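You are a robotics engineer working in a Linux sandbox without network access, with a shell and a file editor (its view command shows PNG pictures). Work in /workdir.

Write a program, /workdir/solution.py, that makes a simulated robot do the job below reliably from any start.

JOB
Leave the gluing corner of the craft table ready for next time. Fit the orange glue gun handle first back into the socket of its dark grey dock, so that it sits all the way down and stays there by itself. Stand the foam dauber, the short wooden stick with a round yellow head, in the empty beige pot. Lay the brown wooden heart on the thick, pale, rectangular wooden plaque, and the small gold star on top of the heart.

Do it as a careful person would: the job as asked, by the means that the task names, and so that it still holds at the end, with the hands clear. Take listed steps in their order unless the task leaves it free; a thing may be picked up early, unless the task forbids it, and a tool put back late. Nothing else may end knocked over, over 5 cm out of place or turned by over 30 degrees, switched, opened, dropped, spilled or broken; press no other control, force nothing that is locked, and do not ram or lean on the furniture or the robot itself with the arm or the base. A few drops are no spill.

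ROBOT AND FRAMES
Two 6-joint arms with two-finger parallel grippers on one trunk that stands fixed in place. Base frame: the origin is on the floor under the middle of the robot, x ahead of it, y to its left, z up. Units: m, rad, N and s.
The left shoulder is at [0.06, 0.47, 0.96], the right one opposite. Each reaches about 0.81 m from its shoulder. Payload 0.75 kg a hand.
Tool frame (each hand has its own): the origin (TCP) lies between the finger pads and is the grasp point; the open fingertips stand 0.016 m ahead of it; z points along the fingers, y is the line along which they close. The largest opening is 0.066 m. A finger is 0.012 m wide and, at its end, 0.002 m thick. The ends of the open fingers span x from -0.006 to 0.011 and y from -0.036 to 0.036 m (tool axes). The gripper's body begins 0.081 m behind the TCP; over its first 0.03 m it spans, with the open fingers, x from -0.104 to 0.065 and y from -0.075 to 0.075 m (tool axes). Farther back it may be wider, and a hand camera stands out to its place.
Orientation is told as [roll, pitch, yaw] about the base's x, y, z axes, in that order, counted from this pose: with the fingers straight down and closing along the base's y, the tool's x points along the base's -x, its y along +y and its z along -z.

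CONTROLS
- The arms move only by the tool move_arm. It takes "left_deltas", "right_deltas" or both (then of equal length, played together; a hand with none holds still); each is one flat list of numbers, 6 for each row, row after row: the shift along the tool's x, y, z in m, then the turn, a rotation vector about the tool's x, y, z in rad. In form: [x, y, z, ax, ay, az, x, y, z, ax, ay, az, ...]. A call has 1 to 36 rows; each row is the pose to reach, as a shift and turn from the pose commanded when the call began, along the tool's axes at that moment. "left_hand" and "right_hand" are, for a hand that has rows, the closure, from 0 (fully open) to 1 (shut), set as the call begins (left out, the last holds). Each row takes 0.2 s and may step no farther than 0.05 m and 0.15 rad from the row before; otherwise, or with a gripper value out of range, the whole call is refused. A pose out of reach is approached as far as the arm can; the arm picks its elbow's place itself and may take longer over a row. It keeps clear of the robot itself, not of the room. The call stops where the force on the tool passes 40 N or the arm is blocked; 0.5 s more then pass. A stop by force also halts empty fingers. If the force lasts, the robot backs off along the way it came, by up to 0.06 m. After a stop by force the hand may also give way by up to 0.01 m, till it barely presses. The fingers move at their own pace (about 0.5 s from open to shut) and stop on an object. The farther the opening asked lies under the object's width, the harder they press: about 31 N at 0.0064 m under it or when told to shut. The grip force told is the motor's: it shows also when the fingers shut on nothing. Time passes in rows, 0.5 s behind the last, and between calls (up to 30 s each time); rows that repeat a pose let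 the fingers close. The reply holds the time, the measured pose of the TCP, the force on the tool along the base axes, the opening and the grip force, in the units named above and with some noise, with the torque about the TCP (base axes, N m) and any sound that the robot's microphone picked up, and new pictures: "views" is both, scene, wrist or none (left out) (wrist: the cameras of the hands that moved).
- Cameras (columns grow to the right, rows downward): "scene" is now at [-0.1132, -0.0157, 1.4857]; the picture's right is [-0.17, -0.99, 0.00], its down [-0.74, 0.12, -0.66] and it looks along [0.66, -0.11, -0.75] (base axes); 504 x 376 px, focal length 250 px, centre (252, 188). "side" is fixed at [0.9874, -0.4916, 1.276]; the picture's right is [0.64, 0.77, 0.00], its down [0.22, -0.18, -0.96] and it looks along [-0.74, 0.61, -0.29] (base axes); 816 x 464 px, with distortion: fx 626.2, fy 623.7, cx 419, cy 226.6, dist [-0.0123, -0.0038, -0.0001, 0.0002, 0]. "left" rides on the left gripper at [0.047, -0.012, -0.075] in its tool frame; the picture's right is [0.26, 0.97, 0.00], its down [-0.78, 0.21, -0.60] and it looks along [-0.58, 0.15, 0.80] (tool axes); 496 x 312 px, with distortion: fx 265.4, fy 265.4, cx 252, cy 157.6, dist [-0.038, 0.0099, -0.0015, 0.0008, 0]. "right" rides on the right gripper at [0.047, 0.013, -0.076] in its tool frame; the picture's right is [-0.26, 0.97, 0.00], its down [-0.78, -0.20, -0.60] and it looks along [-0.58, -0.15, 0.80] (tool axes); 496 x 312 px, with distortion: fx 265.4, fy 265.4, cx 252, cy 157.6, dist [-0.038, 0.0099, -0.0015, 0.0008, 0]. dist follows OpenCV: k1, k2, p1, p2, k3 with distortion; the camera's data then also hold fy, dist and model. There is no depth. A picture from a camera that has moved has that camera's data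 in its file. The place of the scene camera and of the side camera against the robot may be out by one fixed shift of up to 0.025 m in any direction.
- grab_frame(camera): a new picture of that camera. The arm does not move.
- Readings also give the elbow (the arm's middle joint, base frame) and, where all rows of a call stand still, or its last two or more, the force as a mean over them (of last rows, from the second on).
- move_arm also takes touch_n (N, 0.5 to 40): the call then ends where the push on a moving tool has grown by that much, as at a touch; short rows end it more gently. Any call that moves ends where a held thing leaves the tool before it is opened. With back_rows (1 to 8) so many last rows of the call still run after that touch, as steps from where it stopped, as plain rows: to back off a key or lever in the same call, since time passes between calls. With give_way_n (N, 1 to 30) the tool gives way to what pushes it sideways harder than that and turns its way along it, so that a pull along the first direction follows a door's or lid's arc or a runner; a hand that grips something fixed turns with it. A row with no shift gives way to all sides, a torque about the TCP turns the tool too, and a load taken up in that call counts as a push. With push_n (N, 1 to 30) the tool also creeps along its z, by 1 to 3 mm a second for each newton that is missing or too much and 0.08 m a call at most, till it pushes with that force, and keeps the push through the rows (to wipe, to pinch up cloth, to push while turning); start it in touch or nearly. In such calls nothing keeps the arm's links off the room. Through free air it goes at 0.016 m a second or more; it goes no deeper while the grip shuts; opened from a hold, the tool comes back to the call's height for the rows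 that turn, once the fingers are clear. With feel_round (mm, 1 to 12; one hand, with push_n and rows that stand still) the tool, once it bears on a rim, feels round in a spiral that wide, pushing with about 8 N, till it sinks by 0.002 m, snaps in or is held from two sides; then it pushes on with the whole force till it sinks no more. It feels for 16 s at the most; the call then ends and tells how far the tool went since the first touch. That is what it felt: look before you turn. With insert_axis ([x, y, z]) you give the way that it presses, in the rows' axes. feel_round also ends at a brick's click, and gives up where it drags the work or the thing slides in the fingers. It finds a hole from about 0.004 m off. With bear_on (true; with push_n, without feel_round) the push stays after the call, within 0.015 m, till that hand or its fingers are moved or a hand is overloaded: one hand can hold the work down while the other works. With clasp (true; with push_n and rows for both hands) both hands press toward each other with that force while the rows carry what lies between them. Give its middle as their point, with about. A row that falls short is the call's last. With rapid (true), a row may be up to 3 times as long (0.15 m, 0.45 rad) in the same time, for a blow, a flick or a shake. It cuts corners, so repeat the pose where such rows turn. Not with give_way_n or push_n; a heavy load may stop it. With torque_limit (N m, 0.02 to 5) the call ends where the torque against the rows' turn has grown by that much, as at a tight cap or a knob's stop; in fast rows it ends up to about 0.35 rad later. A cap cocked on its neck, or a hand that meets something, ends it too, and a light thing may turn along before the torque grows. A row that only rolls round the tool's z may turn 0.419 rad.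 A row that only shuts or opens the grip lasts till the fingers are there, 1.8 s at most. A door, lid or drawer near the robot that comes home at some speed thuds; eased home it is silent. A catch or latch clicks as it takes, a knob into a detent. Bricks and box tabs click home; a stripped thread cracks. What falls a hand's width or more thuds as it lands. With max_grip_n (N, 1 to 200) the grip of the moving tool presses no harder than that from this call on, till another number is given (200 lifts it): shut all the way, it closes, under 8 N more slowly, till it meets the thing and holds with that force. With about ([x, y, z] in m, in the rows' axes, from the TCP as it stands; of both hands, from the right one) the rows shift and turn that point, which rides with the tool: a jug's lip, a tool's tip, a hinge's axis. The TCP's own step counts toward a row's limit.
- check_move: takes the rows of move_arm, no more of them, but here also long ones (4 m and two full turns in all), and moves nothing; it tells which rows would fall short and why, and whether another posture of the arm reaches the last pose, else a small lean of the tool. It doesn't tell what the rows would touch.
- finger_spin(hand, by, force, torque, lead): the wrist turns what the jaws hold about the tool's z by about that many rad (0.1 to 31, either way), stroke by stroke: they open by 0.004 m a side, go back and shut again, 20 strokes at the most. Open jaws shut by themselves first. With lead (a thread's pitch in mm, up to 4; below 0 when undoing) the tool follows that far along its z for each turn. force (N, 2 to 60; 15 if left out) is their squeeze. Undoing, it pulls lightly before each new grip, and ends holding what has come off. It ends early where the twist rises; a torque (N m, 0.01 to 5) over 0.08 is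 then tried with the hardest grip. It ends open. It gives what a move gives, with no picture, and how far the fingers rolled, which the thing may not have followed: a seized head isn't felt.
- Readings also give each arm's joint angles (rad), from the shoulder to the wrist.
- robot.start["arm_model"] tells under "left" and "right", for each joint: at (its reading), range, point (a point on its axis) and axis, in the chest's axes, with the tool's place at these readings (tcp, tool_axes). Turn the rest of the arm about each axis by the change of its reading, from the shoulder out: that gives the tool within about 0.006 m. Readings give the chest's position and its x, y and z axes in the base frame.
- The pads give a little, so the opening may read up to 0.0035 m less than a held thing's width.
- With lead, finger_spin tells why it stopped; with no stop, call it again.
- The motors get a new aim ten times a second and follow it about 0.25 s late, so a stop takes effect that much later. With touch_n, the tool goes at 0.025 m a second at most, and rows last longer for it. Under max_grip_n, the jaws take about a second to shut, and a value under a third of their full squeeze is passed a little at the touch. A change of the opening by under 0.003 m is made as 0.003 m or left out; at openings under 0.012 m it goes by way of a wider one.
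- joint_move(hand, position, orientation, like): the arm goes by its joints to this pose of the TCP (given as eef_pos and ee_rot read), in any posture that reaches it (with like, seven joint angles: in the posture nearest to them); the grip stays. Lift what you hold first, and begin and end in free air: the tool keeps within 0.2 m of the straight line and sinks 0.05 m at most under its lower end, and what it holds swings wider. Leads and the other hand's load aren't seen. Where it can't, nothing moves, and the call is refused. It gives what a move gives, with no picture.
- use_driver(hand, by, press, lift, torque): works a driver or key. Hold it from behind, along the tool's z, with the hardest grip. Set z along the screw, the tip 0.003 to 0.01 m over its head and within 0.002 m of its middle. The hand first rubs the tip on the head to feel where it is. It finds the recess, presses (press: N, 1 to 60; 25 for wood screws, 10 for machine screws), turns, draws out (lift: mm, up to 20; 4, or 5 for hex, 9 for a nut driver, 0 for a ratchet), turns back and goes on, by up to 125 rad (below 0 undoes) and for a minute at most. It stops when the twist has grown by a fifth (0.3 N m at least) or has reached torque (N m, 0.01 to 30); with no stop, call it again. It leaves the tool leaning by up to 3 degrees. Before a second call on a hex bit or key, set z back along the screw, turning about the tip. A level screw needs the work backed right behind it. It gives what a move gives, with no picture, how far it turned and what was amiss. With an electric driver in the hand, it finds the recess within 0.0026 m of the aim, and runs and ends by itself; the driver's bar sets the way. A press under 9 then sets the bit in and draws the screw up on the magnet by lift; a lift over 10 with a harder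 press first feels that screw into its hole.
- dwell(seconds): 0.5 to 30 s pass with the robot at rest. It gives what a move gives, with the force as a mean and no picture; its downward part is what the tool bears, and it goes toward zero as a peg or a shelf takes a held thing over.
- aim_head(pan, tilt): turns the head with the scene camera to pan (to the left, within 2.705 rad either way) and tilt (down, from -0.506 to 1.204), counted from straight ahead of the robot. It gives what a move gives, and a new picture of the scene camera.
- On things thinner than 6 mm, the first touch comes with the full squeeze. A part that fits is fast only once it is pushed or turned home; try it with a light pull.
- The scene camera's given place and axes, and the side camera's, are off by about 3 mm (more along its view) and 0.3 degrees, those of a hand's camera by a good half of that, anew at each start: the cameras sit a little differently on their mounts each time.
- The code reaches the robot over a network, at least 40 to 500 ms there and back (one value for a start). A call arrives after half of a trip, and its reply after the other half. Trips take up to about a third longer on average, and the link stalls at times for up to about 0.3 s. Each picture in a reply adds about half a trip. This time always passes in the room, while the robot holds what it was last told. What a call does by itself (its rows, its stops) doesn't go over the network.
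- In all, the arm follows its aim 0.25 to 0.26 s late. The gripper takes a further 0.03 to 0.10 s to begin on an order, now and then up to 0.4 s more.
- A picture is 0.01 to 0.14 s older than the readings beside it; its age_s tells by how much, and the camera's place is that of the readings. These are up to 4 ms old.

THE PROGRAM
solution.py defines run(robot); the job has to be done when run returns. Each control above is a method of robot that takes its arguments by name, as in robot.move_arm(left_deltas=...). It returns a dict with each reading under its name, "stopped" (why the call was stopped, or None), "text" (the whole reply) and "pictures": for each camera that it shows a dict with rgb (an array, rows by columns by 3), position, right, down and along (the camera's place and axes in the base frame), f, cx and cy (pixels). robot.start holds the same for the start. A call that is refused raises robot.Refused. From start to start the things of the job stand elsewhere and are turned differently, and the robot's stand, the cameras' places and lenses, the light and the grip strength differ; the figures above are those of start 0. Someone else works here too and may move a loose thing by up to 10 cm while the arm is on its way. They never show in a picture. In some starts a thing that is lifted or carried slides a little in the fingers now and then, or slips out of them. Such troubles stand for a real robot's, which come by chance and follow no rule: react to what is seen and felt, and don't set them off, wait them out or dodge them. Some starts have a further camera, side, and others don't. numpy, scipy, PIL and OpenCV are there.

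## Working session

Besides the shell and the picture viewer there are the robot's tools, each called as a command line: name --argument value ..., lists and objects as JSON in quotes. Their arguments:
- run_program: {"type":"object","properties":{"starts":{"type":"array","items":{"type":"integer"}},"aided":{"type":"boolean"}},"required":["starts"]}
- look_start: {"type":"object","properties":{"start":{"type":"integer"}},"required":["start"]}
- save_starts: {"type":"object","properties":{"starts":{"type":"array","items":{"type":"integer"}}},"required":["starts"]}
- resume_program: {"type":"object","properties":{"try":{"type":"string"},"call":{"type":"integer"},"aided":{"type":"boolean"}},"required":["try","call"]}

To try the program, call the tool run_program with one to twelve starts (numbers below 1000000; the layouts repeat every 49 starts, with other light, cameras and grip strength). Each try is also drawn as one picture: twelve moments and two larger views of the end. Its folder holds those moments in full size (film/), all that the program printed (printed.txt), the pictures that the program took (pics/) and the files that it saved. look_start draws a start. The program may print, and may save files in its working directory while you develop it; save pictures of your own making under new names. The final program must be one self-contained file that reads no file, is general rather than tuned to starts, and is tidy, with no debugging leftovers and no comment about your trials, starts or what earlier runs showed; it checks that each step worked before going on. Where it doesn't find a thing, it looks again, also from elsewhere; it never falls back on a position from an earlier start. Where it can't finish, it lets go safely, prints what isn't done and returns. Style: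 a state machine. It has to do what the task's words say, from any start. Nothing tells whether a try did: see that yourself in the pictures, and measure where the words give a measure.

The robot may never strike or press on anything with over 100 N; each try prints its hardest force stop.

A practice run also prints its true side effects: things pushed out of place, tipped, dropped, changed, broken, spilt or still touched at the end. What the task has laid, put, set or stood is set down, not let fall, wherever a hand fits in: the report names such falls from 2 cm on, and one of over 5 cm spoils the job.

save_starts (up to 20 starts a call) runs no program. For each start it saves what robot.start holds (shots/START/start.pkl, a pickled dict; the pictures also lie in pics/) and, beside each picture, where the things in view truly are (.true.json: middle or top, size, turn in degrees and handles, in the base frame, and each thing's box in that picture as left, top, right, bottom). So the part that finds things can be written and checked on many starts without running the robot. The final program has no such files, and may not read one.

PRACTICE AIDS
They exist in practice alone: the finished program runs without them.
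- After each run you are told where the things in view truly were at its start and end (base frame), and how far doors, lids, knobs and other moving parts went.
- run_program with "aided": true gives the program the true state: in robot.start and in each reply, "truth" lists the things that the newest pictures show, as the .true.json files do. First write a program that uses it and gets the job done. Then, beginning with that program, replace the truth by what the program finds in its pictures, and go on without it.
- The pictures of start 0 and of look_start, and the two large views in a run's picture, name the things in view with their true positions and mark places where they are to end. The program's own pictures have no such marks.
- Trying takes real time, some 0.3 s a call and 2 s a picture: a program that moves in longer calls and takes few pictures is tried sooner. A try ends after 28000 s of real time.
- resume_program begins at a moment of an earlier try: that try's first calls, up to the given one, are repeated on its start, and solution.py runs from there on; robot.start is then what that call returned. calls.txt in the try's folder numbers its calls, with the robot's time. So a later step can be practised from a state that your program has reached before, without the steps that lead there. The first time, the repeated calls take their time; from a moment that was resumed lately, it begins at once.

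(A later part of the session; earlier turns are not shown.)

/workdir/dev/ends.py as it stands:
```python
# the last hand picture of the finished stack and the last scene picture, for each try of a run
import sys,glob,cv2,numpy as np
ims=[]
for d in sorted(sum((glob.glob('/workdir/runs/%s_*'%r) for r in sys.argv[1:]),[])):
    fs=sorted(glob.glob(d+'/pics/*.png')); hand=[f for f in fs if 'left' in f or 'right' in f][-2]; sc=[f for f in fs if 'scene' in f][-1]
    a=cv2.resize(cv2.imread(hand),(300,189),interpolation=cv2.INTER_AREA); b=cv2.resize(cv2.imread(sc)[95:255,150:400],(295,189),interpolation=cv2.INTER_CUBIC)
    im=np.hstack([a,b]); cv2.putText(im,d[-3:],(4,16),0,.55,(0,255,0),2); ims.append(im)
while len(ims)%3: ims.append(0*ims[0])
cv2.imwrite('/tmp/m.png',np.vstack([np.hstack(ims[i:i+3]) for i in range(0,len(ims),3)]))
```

run_program --starts '[226,227,228,229,230,231,232,233,234,235,236,237]'

```text
start 226: the program ran to its end; ended at 393 s after 174 calls; force stops 0; side effects: none; picture: runs/041_start226/film.png
truly, at the start (base frame, m): glue gun middle [0.57, -0.104, 0.928], turned 180.0 degrees; glue dock top [0.62, 0.05, 0.876], turned -90.0 degrees; foam dauber middle [0.407, 0.028, 0.91], turned -52.0 degrees; stir stick pot middle [0.392, 0.119, 0.9], turned 72.0 degrees; wooden heart middle [0.327, -0.034, 0.865], turned -84.0 degrees; pine plaque middle [0.382, -0.156, 0.867], turned 164.0 degrees; star charm middle [0.516, -0.103, 0.862], turned -79.0 degrees; gold foil seal middle [0.36, 0.22, 0.874], turned 180.0 degrees; gold foil seal middle [0.42, 0.22, 0.874], turned 180.0 degrees; foil seal rack middle [0.42, 0.22, 0.867], turned 180.0 degrees; gold foil seal middle [0.48, 0.22, 0.874], turned 180.0 degrees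; glue gun dock power switch middle [0.56, 0.091, 0.879], slid to 0.0 (shut 0.0, open 0.012); glue gun trigger middle [0.57, -0.078, 0.938], turned to -0.0 degrees (shut 0.0, open 15.0); glue gun dock middle [0.58, 0.05, 0.881], turned -90.0 degrees; seal embosser lever middle [0.39, 0.465, 0.993], turned to -0.0 degrees (shut 0.0, open 55.0); seal embosser middle [0.39, 0.42, 0.888], turned 0.0 degrees
truly, at the end (base frame, m): glue gun middle [0.614, 0.05, 0.944], turned -90.0 degrees; glue dock top [0.62, 0.05, 0.876], turned -90.0 degrees; foam dauber middle [0.393, 0.118, 0.914], turned -39.0 degrees; stir stick pot middle [0.392, 0.119, 0.9], turned 72.0 degrees; wooden heart middle [0.387, -0.158, 0.879], turned -96.0 degrees; pine plaque middle [0.383, -0.157, 0.867], turned 164.0 degrees; star charm middle [0.389, -0.159, 0.886], turned -68.0 degrees; seal embosser lever middle [0.39, 0.465, 0.993], turned to -0.0 degrees (shut 0.0, open 55.0); seal embosser middle [0.39, 0.42, 0.888], turned 0.0 degrees; gold foil seal middle [0.36, 0.22, 0.874], turned 180.0 degrees; gold foil seal middle [0.42, 0.22, 0.874], turned 180.0 degrees; foil seal rack middle [0.42, 0.22, 0.867], turned 180.0 degrees
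truly, parts that move: glue gun dock power switch slides from 0 (shut) to 12 (open) mm: 0 at the start, 0 to 0 on the way, 0 at the end; glue gun trigger turns from 0 (shut) to 15 (open) degrees: -0 at the start, -0 to -0 on the way, -0 at the end; seal embosser lever turns from 0 (shut) to 55 (open) degrees: -0 at the start, -0 to -0 on the way, -0 at the end; roller embosser crank turns from 0 (shut) to 360 (open) degrees: 0 at the start, 0 to 0 on the way, 0 at the end
The gluing corner is ready.

start 227: the program ran to its end; ended at 396 s after 177 calls; force stops 0; side effects: none; picture: runs/041_start227/film.png
truly, at the start (base frame, m): glue gun middle [0.57, -0.054, 0.928], turned 180.0 degrees; glue dock top [0.62, 0.1, 0.876], turned -90.0 degrees; foam dauber middle [0.393, 0.079, 0.91], turned 111.0 degrees; stir stick pot middle [0.372, 0.176, 0.9], turned 132.0 degrees; wooden heart middle [0.407, 0.001, 0.865], turned 166.0 degrees; pine plaque middle [0.4, -0.131, 0.867], turned -37.0 degrees; star charm middle [0.503, -0.134, 0.862], turned 40.0 degrees; gold foil seal middle [0.36, 0.27, 0.874], turned 180.0 degrees; gold foil seal middle [0.42, 0.27, 0.874], turned 180.0 degrees; foil seal rack middle [0.42, 0.27, 0.867], turned 180.0 degrees; gold foil seal middle [0.48, 0.27, 0.874], turned 180.0 degrees; glue gun trigger middle [0.57, -0.028, 0.938], turned to -0.0 degrees (shut 0.0, open 15.0); glue gun dock power switch middle [0.56, 0.141, 0.879], slid to 0.0 (shut 0.0, open 0.012); glue gun dock middle [0.58, 0.1, 0.881], turned -90.0 degrees; seal embosser lever middle [0.39, 0.515, 0.993], turned to -0.0 degrees (shut 0.0, open 55.0)
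truly, at the end (base frame, m): glue gun middle [0.614, 0.1, 0.944], turned -89.0 degrees; glue dock top [0.62, 0.1, 0.876], turned -90.0 degrees; foam dauber middle [0.373, 0.176, 0.914], turned 125.0 degrees; stir stick pot middle [0.372, 0.176, 0.9], turned 132.0 degrees; wooden heart middle [0.402, -0.131, 0.879], turned 132.0 degrees; pine plaque middle [0.4, -0.131, 0.867], turned -37.0 degrees; star charm middle [0.402, -0.131, 0.886], turned 52.0 degrees; seal embosser lever middle [0.39, 0.515, 0.993], turned to -0.0 degrees (shut 0.0, open 55.0); seal embosser middle [0.39, 0.47, 0.888], turned 0.0 degrees; gold foil seal middle [0.36, 0.27, 0.874], turned 180.0 degrees; gold foil seal middle [0.42, 0.27, 0.874], turned 180.0 degrees; foil seal rack middle [0.42, 0.27, 0.867], turned 180.0 degrees; gold foil seal middle [0.48, 0.27, 0.874], turned 180.0 degrees
truly, parts that move: glue gun trigger turns from 0 (shut) to 15 (open) degrees: -0 at the start, -0 to -0 on the way, -0 at the end; glue gun dock power switch slides from 0 (shut) to 12 (open) mm: 0 at the start, 0 to 0 on the way, 0 at the end; seal embosser lever turns from 0 (shut) to 55 (open) degrees: -0 at the start, -0 to -0 on the way, -0 at the end; roller embosser crank turns from 0 (shut) to 360 (open) degrees: 0 at the start, 0 to 0 on the way, 0 at the end
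The gluing corner is ready.

start 228: the program ran to its end; ended at 395 s after 170 calls; force stops 0; side effects: none; picture: runs/041_start228/film.png
truly, at the start (base frame, m): glue gun middle [0.57, -0.054, 0.928], turned 180.0 degrees; glue dock top [0.62, 0.1, 0.876], turned -90.0 degrees; foam dauber middle [0.324, 0.15, 0.91], turned -87.0 degrees; stir stick pot middle [0.418, 0.137, 0.9], turned 22.0 degrees; wooden heart middle [0.413, -0.02, 0.865], turned -166.0 degrees; pine plaque middle [0.377, -0.158, 0.867], turned -165.0 degrees; star charm middle [0.498, -0.063, 0.862], turned 166.0 degrees; gold foil seal middle [0.36, 0.27, 0.874], turned 180.0 degrees; gold foil seal middle [0.42, 0.27, 0.874], turned 180.0 degrees; foil seal rack middle [0.42, 0.27, 0.867], turned 180.0 degrees; gold foil seal middle [0.48, 0.27, 0.874], turned 180.0 degrees; glue gun dock power switch middle [0.56, 0.141, 0.879], slid to 0.0 (shut 0.0, open 0.012); glue gun trigger middle [0.57, -0.028, 0.938], turned to -0.0 degrees (shut 0.0, open 15.0); glue gun dock middle [0.58, 0.1, 0.881], turned -90.0 degrees; seal embosser lever middle [0.39, 0.515, 0.993], turned to -0.0 degrees (shut 0.0, open 55.0)
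truly, at the end (base frame, m): glue gun middle [0.615, 0.099, 0.944], turned -91.0 degrees; glue dock top [0.62, 0.1, 0.876], turned -90.0 degrees; foam dauber middle [0.418, 0.137, 0.914], turned -75.0 degrees; stir stick pot middle [0.418, 0.137, 0.9], turned 22.0 degrees; wooden heart middle [0.373, -0.154, 0.879], turned -175.0 degrees; pine plaque middle [0.377, -0.158, 0.867], turned -165.0 degrees; star charm middle [0.374, -0.156, 0.886], turned 169.0 degrees; seal embosser lever middle [0.39, 0.515, 0.993], turned to -0.0 degrees (shut 0.0, open 55.0); seal embosser middle [0.39, 0.47, 0.888], turned 0.0 degrees; gold foil seal middle [0.36, 0.27, 0.874], turned 180.0 degrees; gold foil seal middle [0.42, 0.27, 0.874], turned 180.0 degrees; foil seal rack middle [0.42, 0.27, 0.867], turned 180.0 degrees; gold foil seal middle [0.48, 0.27, 0.874], turned 180.0 degrees
truly, parts that move: glue gun dock power switch slides from 0 (shut) to 12 (open) mm: 0 at the start, 0 to 0 on the way, 0 at the end; glue gun trigger turns from 0 (shut) to 15 (open) degrees: -0 at the start, -0 to -0 on the way, -0 at the end; seal embosser lever turns from 0 (shut) to 55 (open) degrees: -0 at the start, -0 to -0 on the way, -0 at the end; roller embosser crank turns from 0 (shut) to 360 (open) degrees: 0 at the start, 0 to 0 on the way, 0 at the end
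The gluing corner is ready.

start 229: the program ran to its end; ended at 373 s after 153 calls; force stops 0; side effects: none; picture: runs/041_start229/film.png
truly, at the start (base frame, m): glue gun middle [0.57, -0.004, 0.928], turned 180.0 degrees; glue dock top [0.62, 0.15, 0.876], turned -90.0 degrees; foam dauber middle [0.331, 0.121, 0.91], turned 93.0 degrees; stir stick pot middle [0.364, 0.216, 0.9], turned 35.0 degrees; wooden heart middle [0.38, 0.055, 0.865], turned 180.0 degrees; pine plaque middle [0.351, -0.049, 0.867], turned 171.0 degrees; star charm middle [0.482, 0.004, 0.862], turned -100.0 degrees; gold foil seal middle [0.36, 0.32, 0.874], turned 180.0 degrees; gold foil seal middle [0.42, 0.32, 0.874], turned 180.0 degrees; foil seal rack middle [0.42, 0.32, 0.867], turned 180.0 degrees; gold foil seal middle [0.48, 0.32, 0.874], turned 180.0 degrees; glue gun dock power switch middle [0.56, 0.191, 0.879], slid to 0.0 (shut 0.0, open 0.012); glue gun trigger middle [0.57, 0.022, 0.938], turned to -0.0 degrees (shut 0.0, open 15.0); glue gun dock middle [0.58, 0.15, 0.881], turned -90.0 degrees; seal embosser lever middle [0.39, 0.565, 0.993], turned to -0.0 degrees (shut 0.0, open 55.0); seal embosser middle [0.39, 0.52, 0.888], turned 0.0 degrees
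truly, at the end (base frame, m): glue gun middle [0.615, 0.152, 0.944], turned -90.0 degrees; glue dock top [0.62, 0.15, 0.876], turned -90.0 degrees; foam dauber middle [0.364, 0.215, 0.914], turned 104.0 degrees; stir stick pot middle [0.364, 0.216, 0.9], turned 35.0 degrees; wooden heart middle [0.354, -0.049, 0.879], turned 172.0 degrees; pine plaque middle [0.351, -0.049, 0.867], turned 171.0 degrees; star charm middle [0.354, -0.052, 0.886], turned -112.0 degrees; seal embosser lever middle [0.39, 0.565, 0.993], turned to -0.0 degrees (shut 0.0, open 55.0); seal embosser middle [0.39, 0.52, 0.888], turned 0.0 degrees; gold foil seal middle [0.36, 0.32, 0.874], turned 180.0 degrees; gold foil seal middle [0.42, 0.32, 0.874], turned 180.0 degrees; foil seal rack middle [0.42, 0.32, 0.867], turned 180.0 degrees; gold foil seal middle [0.48, 0.32, 0.874], turned 180.0 degrees
truly, parts that move: glue gun dock power switch slides from 0 (shut) to 12 (open) mm: 0 at the start, 0 to 0 on the way, 0 at the end; glue gun trigger turns from 0 (shut) to 15 (open) degrees: -0 at the start, -0 to -0 on the way, -0 at the end; seal embosser lever turns from 0 (shut) to 55 (open) degrees: -0 at the start, -0 to -0 on the way, -0 at the end
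The gluing corner is ready.

start 230: the program ran to its end; ended at 412 s after 183 calls; force stops 0; side effects: none; picture: runs/041_start230/film.png
truly, at the start (base frame, m): glue gun middle [0.57, -0.054, 0.928], turned 180.0 degrees; glue dock top [0.62, 0.1, 0.876], turned -90.0 degrees; foam dauber middle [0.401, 0.101, 0.91], turned -159.0 degrees; stir stick pot middle [0.347, 0.189, 0.9], turned -42.0 degrees; wooden heart middle [0.362, -0.013, 0.865], turned 161.0 degrees; pine plaque middle [0.398, -0.148, 0.867], turned -127.0 degrees; star charm middle [0.517, -0.093, 0.862], turned 140.0 degrees; gold foil seal middle [0.36, 0.27, 0.874], turned 180.0 degrees; gold foil seal middle [0.42, 0.27, 0.874], turned 180.0 degrees; foil seal rack middle [0.42, 0.27, 0.867], turned 180.0 degrees; glue gun trigger middle [0.57, -0.028, 0.938], turned to -0.0 degrees (shut 0.0, open 15.0); gold foil seal middle [0.48, 0.27, 0.874], turned 180.0 degrees; glue gun dock power switch middle [0.56, 0.141, 0.879], slid to 0.0 (shut 0.0, open 0.012); glue gun dock middle [0.58, 0.1, 0.881], turned -90.0 degrees
truly, at the end (base frame, m): glue gun middle [0.616, 0.101, 0.944], turned -90.0 degrees; glue dock top [0.62, 0.1, 0.876], turned -90.0 degrees; foam dauber middle [0.349, 0.19, 0.914], turned -157.0 degrees; stir stick pot middle [0.347, 0.189, 0.9], turned -42.0 degrees; wooden heart middle [0.4, -0.146, 0.879], turned 143.0 degrees; pine plaque middle [0.398, -0.148, 0.867], turned -127.0 degrees; star charm middle [0.397, -0.147, 0.886], turned 146.0 degrees; seal embosser lever middle [0.39, 0.515, 0.993], turned to -0.0 degrees (shut 0.0, open 55.0); seal embosser middle [0.39, 0.47, 0.888], turned 0.0 degrees; gold foil seal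 middle [0.36, 0.27, 0.874], turned 180.0 degrees; gold foil seal middle [0.42, 0.27, 0.874], turned 180.0 degrees; foil seal rack middle [0.42, 0.27, 0.867], turned 180.0 degrees; gold foil seal middle [0.48, 0.27, 0.874], turned 180.0 degrees
truly, parts that move: glue gun trigger turns from 0 (shut) to 15 (open) degrees: -0 at the start, -0 to -0 on the way, -0 at the end; glue gun dock power switch slides from 0 (shut) to 12 (open) mm: 0 at the start, 0 to 0 on the way, 0 at the end; seal embosser lever turns from 0 (shut) to 55 (open) degrees: -0 at the start, -0 to -0 on the way, -0 at the end; roller embosser crank turns from 0 (shut) to 360 (open) degrees: 0 at the start, 0 to 0 on the way, 0 at the end
The gluing corner is ready.

start 231: the program ran to its end; ended at 414 s after 176 calls; force stops 0; side effects: none; picture: runs/041_start231/film.png
truly, at the start (base frame, m): glue gun middle [0.62, -0.103, 0.928], turned -180.0 degrees; glue dock top [0.67, 0.05, 0.876], turned -90.0 degrees; foam dauber middle [0.481, -0.052, 0.91], turned 42.0 degrees; stir stick pot middle [0.385, 0.125, 0.9], turned 10.0 degrees; wooden heart middle [0.387, -0.053, 0.865], turned 112.0 degrees; pine plaque middle [0.408, -0.187, 0.867], turned -101.0 degrees; star charm middle [0.52, -0.14, 0.862], turned -125.0 degrees; gold foil seal middle [0.41, 0.22, 0.874], turned -180.0 degrees; gold foil seal middle [0.47, 0.22, 0.874], turned -180.0 degrees; foil seal rack middle [0.47, 0.22, 0.867], turned -180.0 degrees; gold foil seal middle [0.53, 0.22, 0.874], turned -180.0 degrees; glue gun dock power switch middle [0.61, 0.091, 0.879], slid to 0.0 (shut 0.0, open 0.012); glue gun trigger middle [0.62, -0.077, 0.938], turned to -0.0 degrees (shut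 0.0, open 15.0); glue gun dock middle [0.63, 0.05, 0.881], turned -90.0 degrees; seal embosser lever middle [0.44, 0.465, 0.993], turned to -0.0 degrees (shut 0.0, open 55.0)
truly, at the end (base frame, m): glue gun middle [0.664, 0.049, 0.944], turned -90.0 degrees; glue dock top [0.67, 0.05, 0.876], turned -90.0 degrees; foam dauber middle [0.385, 0.124, 0.914], turned 21.0 degrees; stir stick pot middle [0.385, 0.125, 0.9], turned 10.0 degrees; wooden heart middle [0.409, -0.187, 0.879], turned 98.0 degrees; pine plaque middle [0.408, -0.187, 0.867], turned -102.0 degrees; star charm middle [0.407, -0.188, 0.886], turned -126.0 degrees; seal embosser lever middle [0.44, 0.465, 0.993], turned to -0.0 degrees (shut 0.0, open 55.0); seal embosser middle [0.44, 0.42, 0.888], turned 0.0 degrees; gold foil seal middle [0.41, 0.22, 0.874], turned -180.0 degrees; gold foil seal middle [0.47, 0.22, 0.874], turned -180.0 degrees; foil seal rack middle [0.47, 0.22, 0.867], turned -180.0 degrees
truly, parts that move: glue gun dock power switch slides from 0 (shut) to 12 (open) mm: 0 at the start, 0 to 0 on the way, 0 at the end; glue gun trigger turns from 0 (shut) to 15 (open) degrees: -0 at the start, -0 to -0 on the way, -0 at the end; seal embosser lever turns from 0 (shut) to 55 (open) degrees: -0 at the start, -0 to -0 on the way, -0 at the end; roller embosser crank turns from 0 (shut) to 360 (open) degrees: 0 at the start, 0 to 0 on the way, 0 at the end
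The gluing corner is ready.

start 232: the program ran to its end; ended at 426 s after 186 calls; force stops 0; side effects: none; picture: runs/041_start232/film.png
truly, at the start (base frame, m): glue gun middle [0.507, -0.229, 0.928], turned 135.0 degrees; glue dock top [0.651, -0.156, 0.876], turned -135.0 degrees; foam dauber middle [0.5, 0.114, 0.91], turned -17.0 degrees; stir stick pot middle [0.547, 0.039, 0.9], turned 81.0 degrees; wooden heart middle [0.398, -0.006, 0.865], turned 166.0 degrees; pine plaque middle [0.296, -0.159, 0.867], turned 171.0 degrees; star charm middle [0.366, -0.26, 0.862], turned -159.0 degrees; glue gun trigger middle [0.525, -0.21, 0.938], turned to -0.0 degrees (shut 0.0, open 15.0); gold foil seal middle [0.587, 0.148, 0.874], turned 135.0 degrees; gold foil seal middle [0.629, 0.106, 0.874], turned 135.0 degrees; glue gun dock middle [0.622, -0.127, 0.881], turned -135.0 degrees; foil seal rack middle [0.629, 0.106, 0.867], turned 135.0 degrees; glue gun dock power switch middle [0.637, -0.084, 0.879], slid to 0.0 (shut 0.0, open 0.012)
truly, at the end (base frame, m): glue gun middle [0.648, -0.149, 0.944], turned -135.0 degrees; glue dock top [0.651, -0.156, 0.876], turned -135.0 degrees; foam dauber middle [0.547, 0.038, 0.914], turned -47.0 degrees; stir stick pot middle [0.547, 0.039, 0.9], turned 81.0 degrees; wooden heart middle [0.296, -0.158, 0.879], turned 151.0 degrees; pine plaque middle [0.296, -0.159, 0.867], turned 171.0 degrees; star charm middle [0.294, -0.16, 0.886], turned -133.0 degrees
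truly, parts that move: glue gun trigger turns from 0 (shut) to 15 (open) degrees: -0 at the start, -0 to -0 on the way, -0 at the end; glue gun dock power switch slides from 0 (shut) to 12 (open) mm: 0 at the start, 0 to 0 on the way, 0 at the end; seal embosser lever turns from 0 (shut) to 55 (open) degrees: -0 at the start, -0 to -0 on the way, -0 at the end; roller embosser crank turns from 0 (shut) to 360 (open) degrees: 0 at the start, 0 to 0 on the way, 0 at the end
lower: the gun has caught on the rim
The gluing corner is ready.

start 233: the program ran to its end; ended at 785 s after 286 calls; force stops 0; side effects: none; picture: runs/041_start233/film.png
truly, at the start (base frame, m): glue gun middle [0.57, -0.054, 0.928], turned 180.0 degrees; glue dock top [0.62, 0.1, 0.876], turned -90.0 degrees; foam dauber middle [0.403, 0.087, 0.91], turned -41.0 degrees; stir stick pot middle [0.385, 0.181, 0.9], turned -149.0 degrees; wooden heart middle [0.481, -0.101, 0.865], turned 93.0 degrees; pine plaque middle [0.343, -0.1, 0.867], turned -66.0 degrees; star charm middle [0.478, -0.182, 0.862], turned 158.0 degrees; gold foil seal middle [0.36, 0.27, 0.874], turned 180.0 degrees; gold foil seal middle [0.42, 0.27, 0.874], turned 180.0 degrees; foil seal rack middle [0.42, 0.27, 0.867], turned 180.0 degrees; glue gun trigger middle [0.57, -0.028, 0.938], turned to -0.0 degrees (shut 0.0, open 15.0); gold foil seal middle [0.48, 0.27, 0.874], turned 180.0 degrees; glue gun dock power switch middle [0.56, 0.141, 0.879], slid to 0.0 (shut 0.0, open 0.012); glue gun dock middle [0.58, 0.1, 0.881], turned -90.0 degrees
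truly, at the end (base frame, m): glue gun middle [0.614, 0.1, 0.944], turned -90.0 degrees; glue dock top [0.62, 0.1, 0.876], turned -90.0 degrees; foam dauber middle [0.382, 0.191, 0.914], turned -99.0 degrees; stir stick pot middle [0.382, 0.192, 0.9], turned -158.0 degrees; wooden heart middle [0.343, -0.104, 0.879], turned 113.0 degrees; pine plaque middle [0.343, -0.1, 0.867], turned -66.0 degrees; star charm middle [0.338, -0.102, 0.886], turned 168.0 degrees; seal embosser lever middle [0.39, 0.515, 0.993], turned to -0.0 degrees (shut 0.0, open 55.0); seal embosser middle [0.39, 0.47, 0.888], turned 0.0 degrees; gold foil seal middle [0.36, 0.27, 0.874], turned 180.0 degrees; gold foil seal middle [0.42, 0.27, 0.874], turned 180.0 degrees; foil seal rack middle [0.42, 0.27, 0.867], turned 180.0 degrees; gold foil seal middle [0.48, 0.27, 0.874], turned 180.0 degrees
truly, parts that move: glue gun trigger turns from 0 (shut) to 15 (open) degrees: -0 at the start, -0 to -0 on the way, -0 at the end; glue gun dock power switch slides from 0 (shut) to 12 (open) mm: 0 at the start, 0 to 0 on the way, 0 at the end; seal embosser lever turns from 0 (shut) to 55 (open) degrees: -0 at the start, -0 to -0 on the way, -0 at the end; roller embosser crank turns from 0 (shut) to 360 (open) degrees: 0 at the start, 0 to 0 on the way, 0 at the end
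lower: the right arm was stopped: stopped in row 7 (right hand): the held thing left the tool; the commanded pose is now the measured one
grip: the fingers have shut to 0.039 m, which does not fit the star
The gluing corner is ready.

start 234: the program ran to its end; ended at 374 s after 174 calls; force stops 0; side effects: none; picture: runs/041_start234/film.png
truly, at the start (base frame, m): glue gun middle [0.62, -0.053, 0.928], turned -180.0 degrees; glue dock top [0.67, 0.1, 0.876], turned -90.0 degrees; foam dauber middle [0.369, 0.159, 0.91], turned 127.0 degrees; stir stick pot middle [0.462, 0.18, 0.9], turned 131.0 degrees; wooden heart middle [0.45, 0.008, 0.865], turned -76.0 degrees; pine plaque middle [0.468, -0.133, 0.867], turned -25.0 degrees; star charm middle [0.556, -0.16, 0.862], turned 161.0 degrees; gold foil seal middle [0.41, 0.27, 0.874], turned -180.0 degrees; gold foil seal middle [0.47, 0.27, 0.874], turned -180.0 degrees; foil seal rack middle [0.47, 0.27, 0.867], turned -180.0 degrees; gold foil seal middle [0.53, 0.27, 0.874], turned -180.0 degrees; glue gun dock power switch middle [0.61, 0.141, 0.879], slid to 0.0 (shut 0.0, open 0.012); glue gun trigger middle [0.62, -0.027, 0.938], turned to -0.0 degrees (shut 0.0, open 15.0); seal embosser lever middle [0.44, 0.515, 0.993], turned to -0.0 degrees (shut 0.0, open 55.0)
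truly, at the end (base frame, m): glue gun middle [0.665, 0.1, 0.944], turned -90.0 degrees; glue dock top [0.67, 0.1, 0.876], turned -90.0 degrees; foam dauber middle [0.462, 0.178, 0.914], turned 136.0 degrees; stir stick pot middle [0.462, 0.18, 0.9], turned 131.0 degrees; wooden heart middle [0.474, -0.136, 0.879], turned -84.0 degrees; pine plaque middle [0.468, -0.133, 0.867], turned -25.0 degrees; star charm middle [0.473, -0.135, 0.886], turned 171.0 degrees; seal embosser lever middle [0.44, 0.515, 0.993], turned to -0.0 degrees (shut 0.0, open 55.0); seal embosser middle [0.44, 0.47, 0.888], turned 0.0 degrees; gold foil seal middle [0.41, 0.27, 0.874], turned -180.0 degrees; gold foil seal middle [0.47, 0.27, 0.874], turned -180.0 degrees; foil seal rack middle [0.47, 0.27, 0.867], turned -180.0 degrees; gold foil seal middle [0.53, 0.27, 0.874], turned -180.0 degrees
truly, parts that move: glue gun dock power switch slides from 0 (shut) to 12 (open) mm: 0 at the start, 0 to 0 on the way, 0 at the end; glue gun trigger turns from 0 (shut) to 15 (open) degrees: -0 at the start, -0 to -0 on the way, -0 at the end; seal embosser lever turns from 0 (shut) to 55 (open) degrees: -0 at the start, -0 to -0 on the way, -0 at the end; roller embosser crank turns from 0 (shut) to 360 (open) degrees: 0 at the start, 0 to 0 on the way, 0 at the end
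The gluing corner is ready.

start 235: the program ran to its end; ended at 499 s after 209 calls; force stops 0; side effects: none; picture: runs/041_start235/film.png
truly, at the start (base frame, m): glue gun middle [0.57, -0.054, 0.928], turned 180.0 degrees; glue dock top [0.62, 0.1, 0.876], turned -90.0 degrees; foam dauber middle [0.408, 0.179, 0.91], turned 64.0 degrees; stir stick pot middle [0.338, 0.157, 0.9], turned -92.0 degrees; wooden heart middle [0.391, 0.049, 0.865], turned -158.0 degrees; pine plaque middle [0.376, -0.078, 0.867], turned -171.0 degrees; star charm middle [0.474, -0.077, 0.862], turned -90.0 degrees; gold foil seal middle [0.36, 0.27, 0.874], turned 180.0 degrees; gold foil seal middle [0.42, 0.27, 0.874], turned 180.0 degrees; foil seal rack middle [0.42, 0.27, 0.867], turned 180.0 degrees; gold foil seal middle [0.48, 0.27, 0.874], turned 180.0 degrees; glue gun dock power switch middle [0.56, 0.141, 0.879], slid to 0.0 (shut 0.0, open 0.012); seal embosser lever middle [0.39, 0.515, 0.993], turned to -0.0 degrees (shut 0.0, open 55.0); glue gun trigger middle [0.57, -0.028, 0.938], turned to -0.0 degrees (shut 0.0, open 15.0); glue gun dock middle [0.58, 0.1, 0.881], turned -90.0 degrees; seal embosser middle [0.39, 0.47, 0.888], turned 0.0 degrees
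truly, at the end (base frame, m): glue gun middle [0.613, 0.099, 0.944], turned -90.0 degrees; glue dock top [0.62, 0.1, 0.876], turned -90.0 degrees; foam dauber middle [0.338, 0.158, 0.914], turned 68.0 degrees; stir stick pot middle [0.338, 0.157, 0.9], turned -92.0 degrees; wooden heart middle [0.378, -0.076, 0.879], turned -142.0 degrees; pine plaque middle [0.376, -0.077, 0.867], turned -171.0 degrees; star charm middle [0.382, -0.078, 0.886], turned -73.0 degrees; seal embosser lever middle [0.39, 0.515, 0.993], turned to -0.0 degrees (shut 0.0, open 55.0); seal embosser middle [0.39, 0.47, 0.888], turned 0.0 degrees; gold foil seal middle [0.36, 0.27, 0.874], turned 180.0 degrees; gold foil seal middle [0.42, 0.27, 0.874], turned 180.0 degrees; foil seal rack middle [0.42, 0.27, 0.867], turned 180.0 degrees; gold foil seal middle [0.48, 0.27, 0.874], turned 180.0 degrees
truly, parts that move: glue gun dock power switch slides from 0 (shut) to 12 (open) mm: 0 at the start, 0 to 0 on the way, 0 at the end; seal embosser lever turns from 0 (shut) to 55 (open) degrees: -0 at the start, -0 to -0 on the way, -0 at the end; glue gun trigger turns from 0 (shut) to 15 (open) degrees: -0 at the start, -0 to -0 on the way, -0 at the end; roller embosser crank turns from 0 (shut) to 360 (open) degrees: 0 at the start, 0 to 0 on the way, 0 at the end
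grip: the left arm was stopped: stopped in row 8 (left hand): the held thing left the tool; the commanded pose is now the measured one
grip: the right arm was stopped: stopped in row 10 (right hand): the held thing left the tool; the commanded pose is now the measured one
The gluing corner is ready.

start 236: the program ran to its end; ended at 424 s after 184 calls; force stops 0; side effects: none; picture: runs/041_start236/film.png
truly, at the start (base frame, m): glue gun middle [0.57, -0.104, 0.928], turned 180.0 degrees; glue dock top [0.62, 0.05, 0.876], turned -90.0 degrees; foam dauber middle [0.346, 0.049, 0.91], turned 117.0 degrees; stir stick pot middle [0.357, 0.152, 0.9], turned -4.0 degrees; wooden heart middle [0.338, -0.058, 0.865], turned 100.0 degrees; pine plaque middle [0.409, -0.214, 0.867], turned -4.0 degrees; star charm middle [0.597, -0.234, 0.862], turned 155.0 degrees; gold foil seal middle [0.36, 0.22, 0.874], turned 180.0 degrees; gold foil seal middle [0.42, 0.22, 0.874], turned 180.0 degrees; foil seal rack middle [0.42, 0.22, 0.867], turned 180.0 degrees; glue gun trigger middle [0.57, -0.078, 0.938], turned to -0.0 degrees (shut 0.0, open 15.0); gold foil seal middle [0.48, 0.22, 0.874], turned 180.0 degrees; glue gun dock power switch middle [0.56, 0.091, 0.879], slid to 0.0 (shut 0.0, open 0.012); glue gun dock middle [0.58, 0.05, 0.881], turned -90.0 degrees; seal embosser lever middle [0.39, 0.465, 0.993], turned to -0.0 degrees (shut 0.0, open 55.0); seal embosser middle [0.39, 0.42, 0.888], turned 0.0 degrees
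truly, at the end (base frame, m): glue gun middle [0.614, 0.051, 0.944], turned -90.0 degrees; glue dock top [0.62, 0.05, 0.876], turned -90.0 degrees; foam dauber middle [0.356, 0.151, 0.914], turned 137.0 degrees; stir stick pot middle [0.357, 0.152, 0.9], turned -4.0 degrees; wooden heart middle [0.413, -0.217, 0.879], turned 73.0 degrees; pine plaque middle [0.409, -0.214, 0.867], turned -4.0 degrees; star charm middle [0.406, -0.217, 0.886], turned 168.0 degrees; seal embosser lever middle [0.39, 0.465, 0.993], turned to -0.0 degrees (shut 0.0, open 55.0); seal embosser middle [0.39, 0.42, 0.888], turned 0.0 degrees; gold foil seal middle [0.36, 0.22, 0.874], turned 180.0 degrees; gold foil seal middle [0.42, 0.22, 0.874], turned 180.0 degrees; foil seal rack middle [0.42, 0.22, 0.867], turned 180.0 degrees
truly, parts that move: glue gun trigger turns from 0 (shut) to 15 (open) degrees: -0 at the start, -0 to -0 on the way, -0 at the end; glue gun dock power switch slides from 0 (shut) to 12 (open) mm: 0 at the start, 0 to 0 on the way, 0 at the end; seal embosser lever turns from 0 (shut) to 55 (open) degrees: -0 at the start, -0 to -0 on the way, -0 at the end; roller embosser crank turns from 0 (shut) to 360 (open) degrees: 0 at the start, 0 to 0 on the way, 0 at the end
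The gluing corner is ready.

start 237: the program ran to its end; ended at 349 s after 147 calls; force stops 0; side effects: none; picture: runs/041_start237/film.png
truly, at the start (base frame, m): glue gun middle [0.57, -0.004, 0.928], turned 180.0 degrees; glue dock top [0.62, 0.15, 0.876], turned -90.0 degrees; foam dauber middle [0.379, 0.159, 0.91], turned 97.0 degrees; stir stick pot middle [0.352, 0.23, 0.9], turned 58.0 degrees; wooden heart middle [0.485, -0.009, 0.865], turned 27.0 degrees; pine plaque middle [0.332, -0.07, 0.867], turned 87.0 degrees; star charm middle [0.429, -0.104, 0.862], turned -14.0 degrees; gold foil seal middle [0.36, 0.32, 0.874], turned 180.0 degrees; gold foil seal middle [0.42, 0.32, 0.874], turned 180.0 degrees; foil seal rack middle [0.42, 0.32, 0.867], turned 180.0 degrees; glue gun trigger middle [0.57, 0.022, 0.938], turned to -0.0 degrees (shut 0.0, open 15.0); gold foil seal middle [0.48, 0.32, 0.874], turned 180.0 degrees; glue gun dock power switch middle [0.56, 0.191, 0.879], slid to 0.0 (shut 0.0, open 0.012); glue gun dock middle [0.58, 0.15, 0.881], turned -90.0 degrees
truly, at the end (base frame, m): glue gun middle [0.614, 0.151, 0.944], turned -88.0 degrees; glue dock top [0.62, 0.15, 0.876], turned -90.0 degrees; foam dauber middle [0.352, 0.229, 0.914], turned 109.0 degrees; stir stick pot middle [0.352, 0.23, 0.9], turned 58.0 degrees; wooden heart middle [0.333, -0.063, 0.879], turned 39.0 degrees; pine plaque middle [0.332, -0.07, 0.867], turned 87.0 degrees; star charm middle [0.335, -0.061, 0.886], turned 8.0 degrees; seal embosser lever middle [0.39, 0.565, 0.993], turned to -0.0 degrees (shut 0.0, open 55.0); seal embosser middle [0.39, 0.52, 0.888], turned 0.0 degrees; gold foil seal middle [0.36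, 0.32, 0.874], turned 180.0 degrees; gold foil seal middle [0.42, 0.32, 0.874], turned 180.0 degrees; foil seal rack middle [0.42, 0.32, 0.867], turned 180.0 degrees; gold foil seal middle [0.48, 0.32, 0.874], turned 180.0 degrees
truly, parts that move: glue gun trigger turns from 0 (shut) to 15 (open) degrees: -0 at the start, -0 to -0 on the way, -0 at the end; glue gun dock power switch slides from 0 (shut) to 12 (open) mm: 0 at the start, 0 to 0 on the way, 0 at the end; seal embosser lever turns from 0 (shut) to 55 (open) degrees: -0 at the start, -0 to -0 on the way, -0 at the end
The gluing corner is ready.
```

```bash
cd /workdir; export PYTHONPATH=.:$PYTHONPATH; python dev/ends.py 041; cp /tmp/m.png /tmp/ends41.png; for s in 232 233 235; do echo == $s; cat runs/041_start$s/printed.txt; ls runs/041_start$s; done; cmp solution.py /tmp/final_c.py && echo same
```

```text
== 232
lower: the gun has caught on the rim
The gluing corner is ready.
calls.txt
film
film.png
pics
printed.txt
solution.py
== 233
lower: the right arm was stopped: stopped in row 7 (right hand): the held thing left the tool; the commanded pose is now the measured one
grip: the fingers have shut to 0.039 m, which does not fit the star
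The gluing corner is ready.
calls.txt
film
film.png
pics
printed.txt
solution.py
== 235
grip: the left arm was stopped: stopped in row 8 (left hand): the held thing left the tool; the commanded pose is now the measured one
grip: the right arm was stopped: stopped in row 10 (right hand): the held thing left the tool; the commanded pose is now the measured one
The gluing corner is ready.
calls.txt
film
film.png
pics
printed.txt
solution.py
same
```

View /tmp/ends41.png

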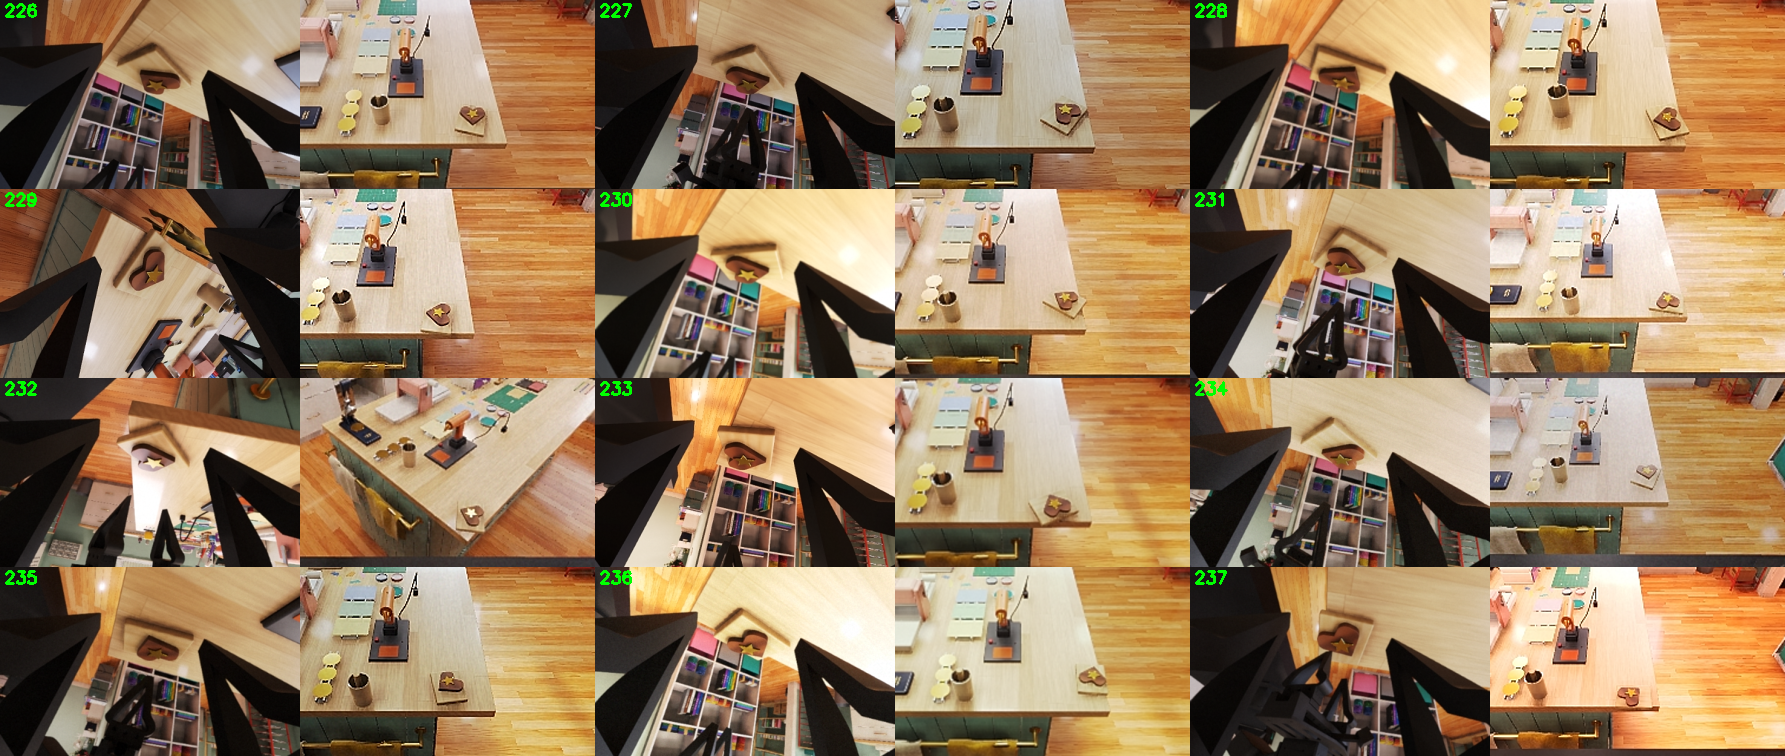

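View /workdir/runs/041_start233/film.png

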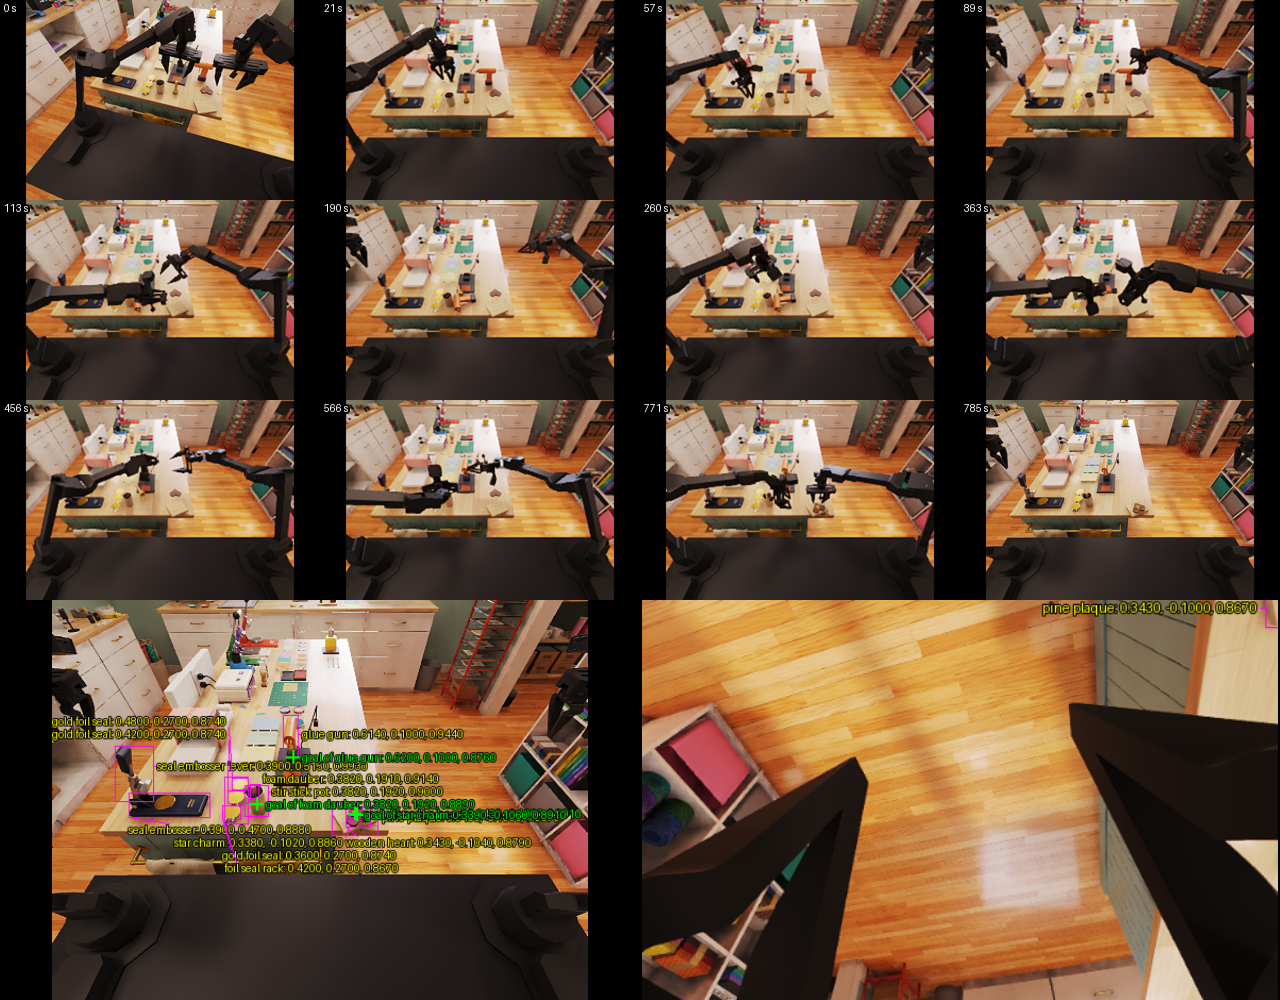

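View /workdir/runs/041_start235/film.png

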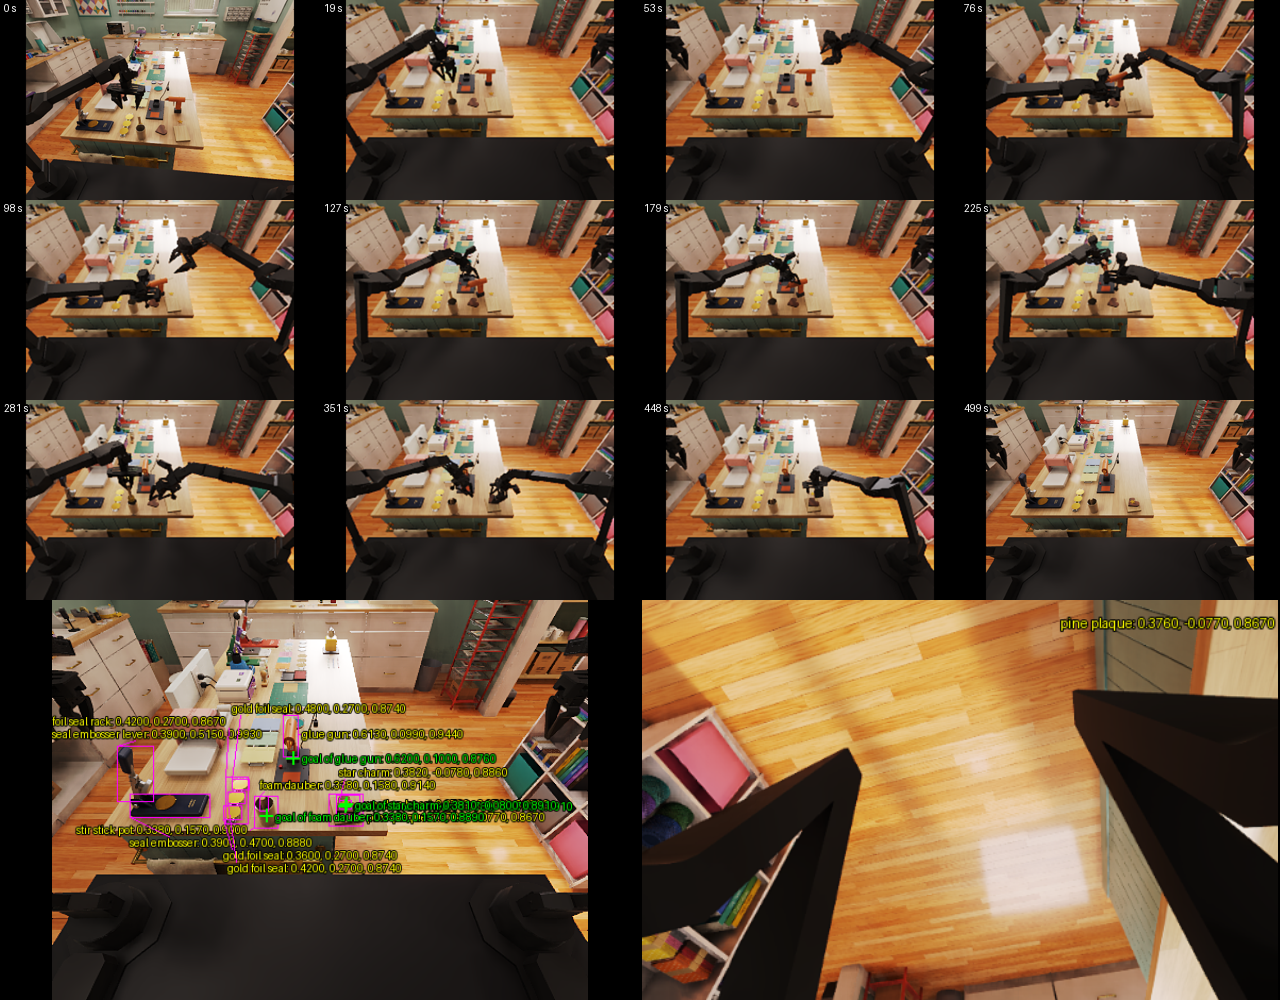

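```bash
cd /workdir; for s in 233 235; do echo == $s; grep -n -i -E "left the tool|stopped" runs/041_start$s/calls.txt | cut -c1-220; done; head -c 1200 runs/041_start233/calls.txt; echo; ls runs/041_start233/pics | grep png | tr '\n' ' '; echo; cat dev/mont.py
```

```text
== 233
== 235
1 4.0 s move_arm
2 7.6 s move_arm
3 8.9 s aim_head
4 9.7 s move_arm
5 21.1 s move_arm
6 21.9 s move_arm
7 26.7 s move_arm
8 30.4 s move_arm
9 31.2 s move_arm
10 35.5 s move_arm
11 39.1 s move_arm
12 39.9 s move_arm
13 44.9 s move_arm
14 45.7 s move_arm
15 51.3 s move_arm
16 52.0 s move_arm
17 57.2 s move_arm
18 58.0 s move_arm
19 61.9 s move_arm
20 62.7 s move_arm
21 67.1 s move_arm
22 71.4 s move_arm
23 72.2 s move_arm
24 75.3 s move_arm
25 76.1 s move_arm
26 82.7 s move_arm
27 83.4 s move_arm
28 86.2 s move_arm
29 87.0 s move_arm
30 89.1 s move_arm
31 89.9 s move_arm
32 92.2 s move_arm
33 94.0 s move_arm
34 95.8 s move_arm
35 98.6 s move_arm
36 101.7 s move_arm
37 107.2 s move_arm
38 108.0 s move_arm
39 109.0 s move_arm
40 111.3 s move_arm
41 113.3 s move_arm
42 117.3 s move_arm
43 118.9 s move_arm
44 122.9 s move_arm
45 126.1 s move_arm
46 129.3 s move_arm
47 133.5 s move_arm
48 134.3 s move_arm
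49 153.5 s move_arm
50 154.3 s move_arm
51 172.0 s move_arm
52 175.4 s move_arm
53 176.2 s move_arm
54 189.9 s move_arm
55 190.7 s move_arm
56 206.6 s move_arm
57 207.3 s move_arm
58 222.9 s move_arm
59 226.8 s move_arm
60 230.0 s move_arm
61 230.7 s move_arm
62 247.0 s move_arm
63 247.8
000_left.png 000_right.png 000_scene.png 000_side.png 004_scene.png 005_scene.png 008_left.png 012_right.png 016_right.png 019_right.png 022_scene.png 025_left.png 027_left.png 032_right.png 034_right.png 037_right.png 039_right.png 042_right.png 052_left.png 053_right.png 065_scene.png 068_left.png 072_right.png 075_right.png 078_right.png 083_left.png 086_left.png 089_left.png 091_left.png 093_left.png 096_left.png 099_scene.png 101_left.png 103_left.png 105_left.png 109_left.png 111_left.png 114_left.png 120_right.png 121_left.png 125_right.png 126_left.png 131_right.png 132_left.png 138_right.png 139_left.png 142_right.png 143_left.png 146_right.png 147_left.png 154_right.png 155_left.png 158_left.png 161_left.png 163_left.png 170_right.png 171_left.png 175_right.png 176_left.png 179_right.png 180_left.png 189_right.png 190_left.png 196_left.png 198_left.png 201_left.png 209_right.png 210_left.png 217_right.png 218_left.png 220_right.png 221_left.png 224_right.png 225_left.png 233_right.png 234_left.png 239_right.png 241_right.png 244_right.png 246_right.png 249_right.png 252_right.png 257_right.png 262_right.png 265_left.png 266_right.png 269_left.png 270_right.png 272_left.png 273_right.png 280_left.png 281_right.png 284_right.png 287_right.png 289_right.png 296_right.png 298_right.png 300_right.png 303_right.png 308_right.png 311_left.png 312_right.png 314_left.png 315_right.png 317_left.png 318_right.png 325_left.png 326_right.png 329_scene.png 
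import sys,cv2,numpy as np,glob
d=glob.glob('/workdir/runs/%s*'%sys.argv[1])[0]; ims=[]
for n in sys.argv[2:]:
    f=glob.glob(d+'/pics/%03d_*.png'%int(n))[0]; im=cv2.resize(cv2.imread(f),(496,312)); cv2.putText(im,f.split('/')[-1][:-4],(4,16),0,.55,(0,255,0),2); ims.append(im)
while len(ims)%3: ims.append(0*ims[0])
cv2.imwrite('/tmp/m.png',np.vstack([np.hstack(ims[i:i+3]) for i in range(0,len(ims),3)]))
```

```bash
cd /workdir; python dev/mont.py 041_start233 52 53 65 68 284 287 289 296 298; cp /tmp/m.png /tmp/m233.png; ls runs/041_start235/pics | grep png | tr '\n' ' '
```

```text
000_left.png 000_right.png 000_scene.png 000_side.png 004_scene.png 005_scene.png 008_left.png 012_right.png 017_left.png 021_right.png 024_right.png 027_right.png 037_left.png 038_right.png 041_left.png 042_right.png 044_left.png 045_right.png 054_left.png 055_right.png 059_left.png 062_left.png 064_left.png 076_scene.png 079_left.png 081_left.png 083_left.png 086_left.png 095_right.png 096_left.png 101_right.png 102_left.png 107_right.png 108_left.png 119_right.png 120_left.png 124_left.png 126_left.png 128_left.png 136_right.png 137_left.png 140_right.png 141_left.png 143_right.png 144_left.png 153_right.png 154_left.png 159_right.png 161_right.png 163_right.png 165_right.png 172_right.png 176_left.png 177_right.png 179_left.png 180_right.png 182_left.png 183_right.png 192_left.png 193_right.png 198_right.png 200_right.png 202_right.png 212_scene.png 214_right.png 217_right.png 219_right.png 221_right.png 227_right.png 230_left.png 231_right.png 233_left.png 234_right.png 236_left.png 238_right.png 244_left.png 245_right.png 250_scene.png 
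```

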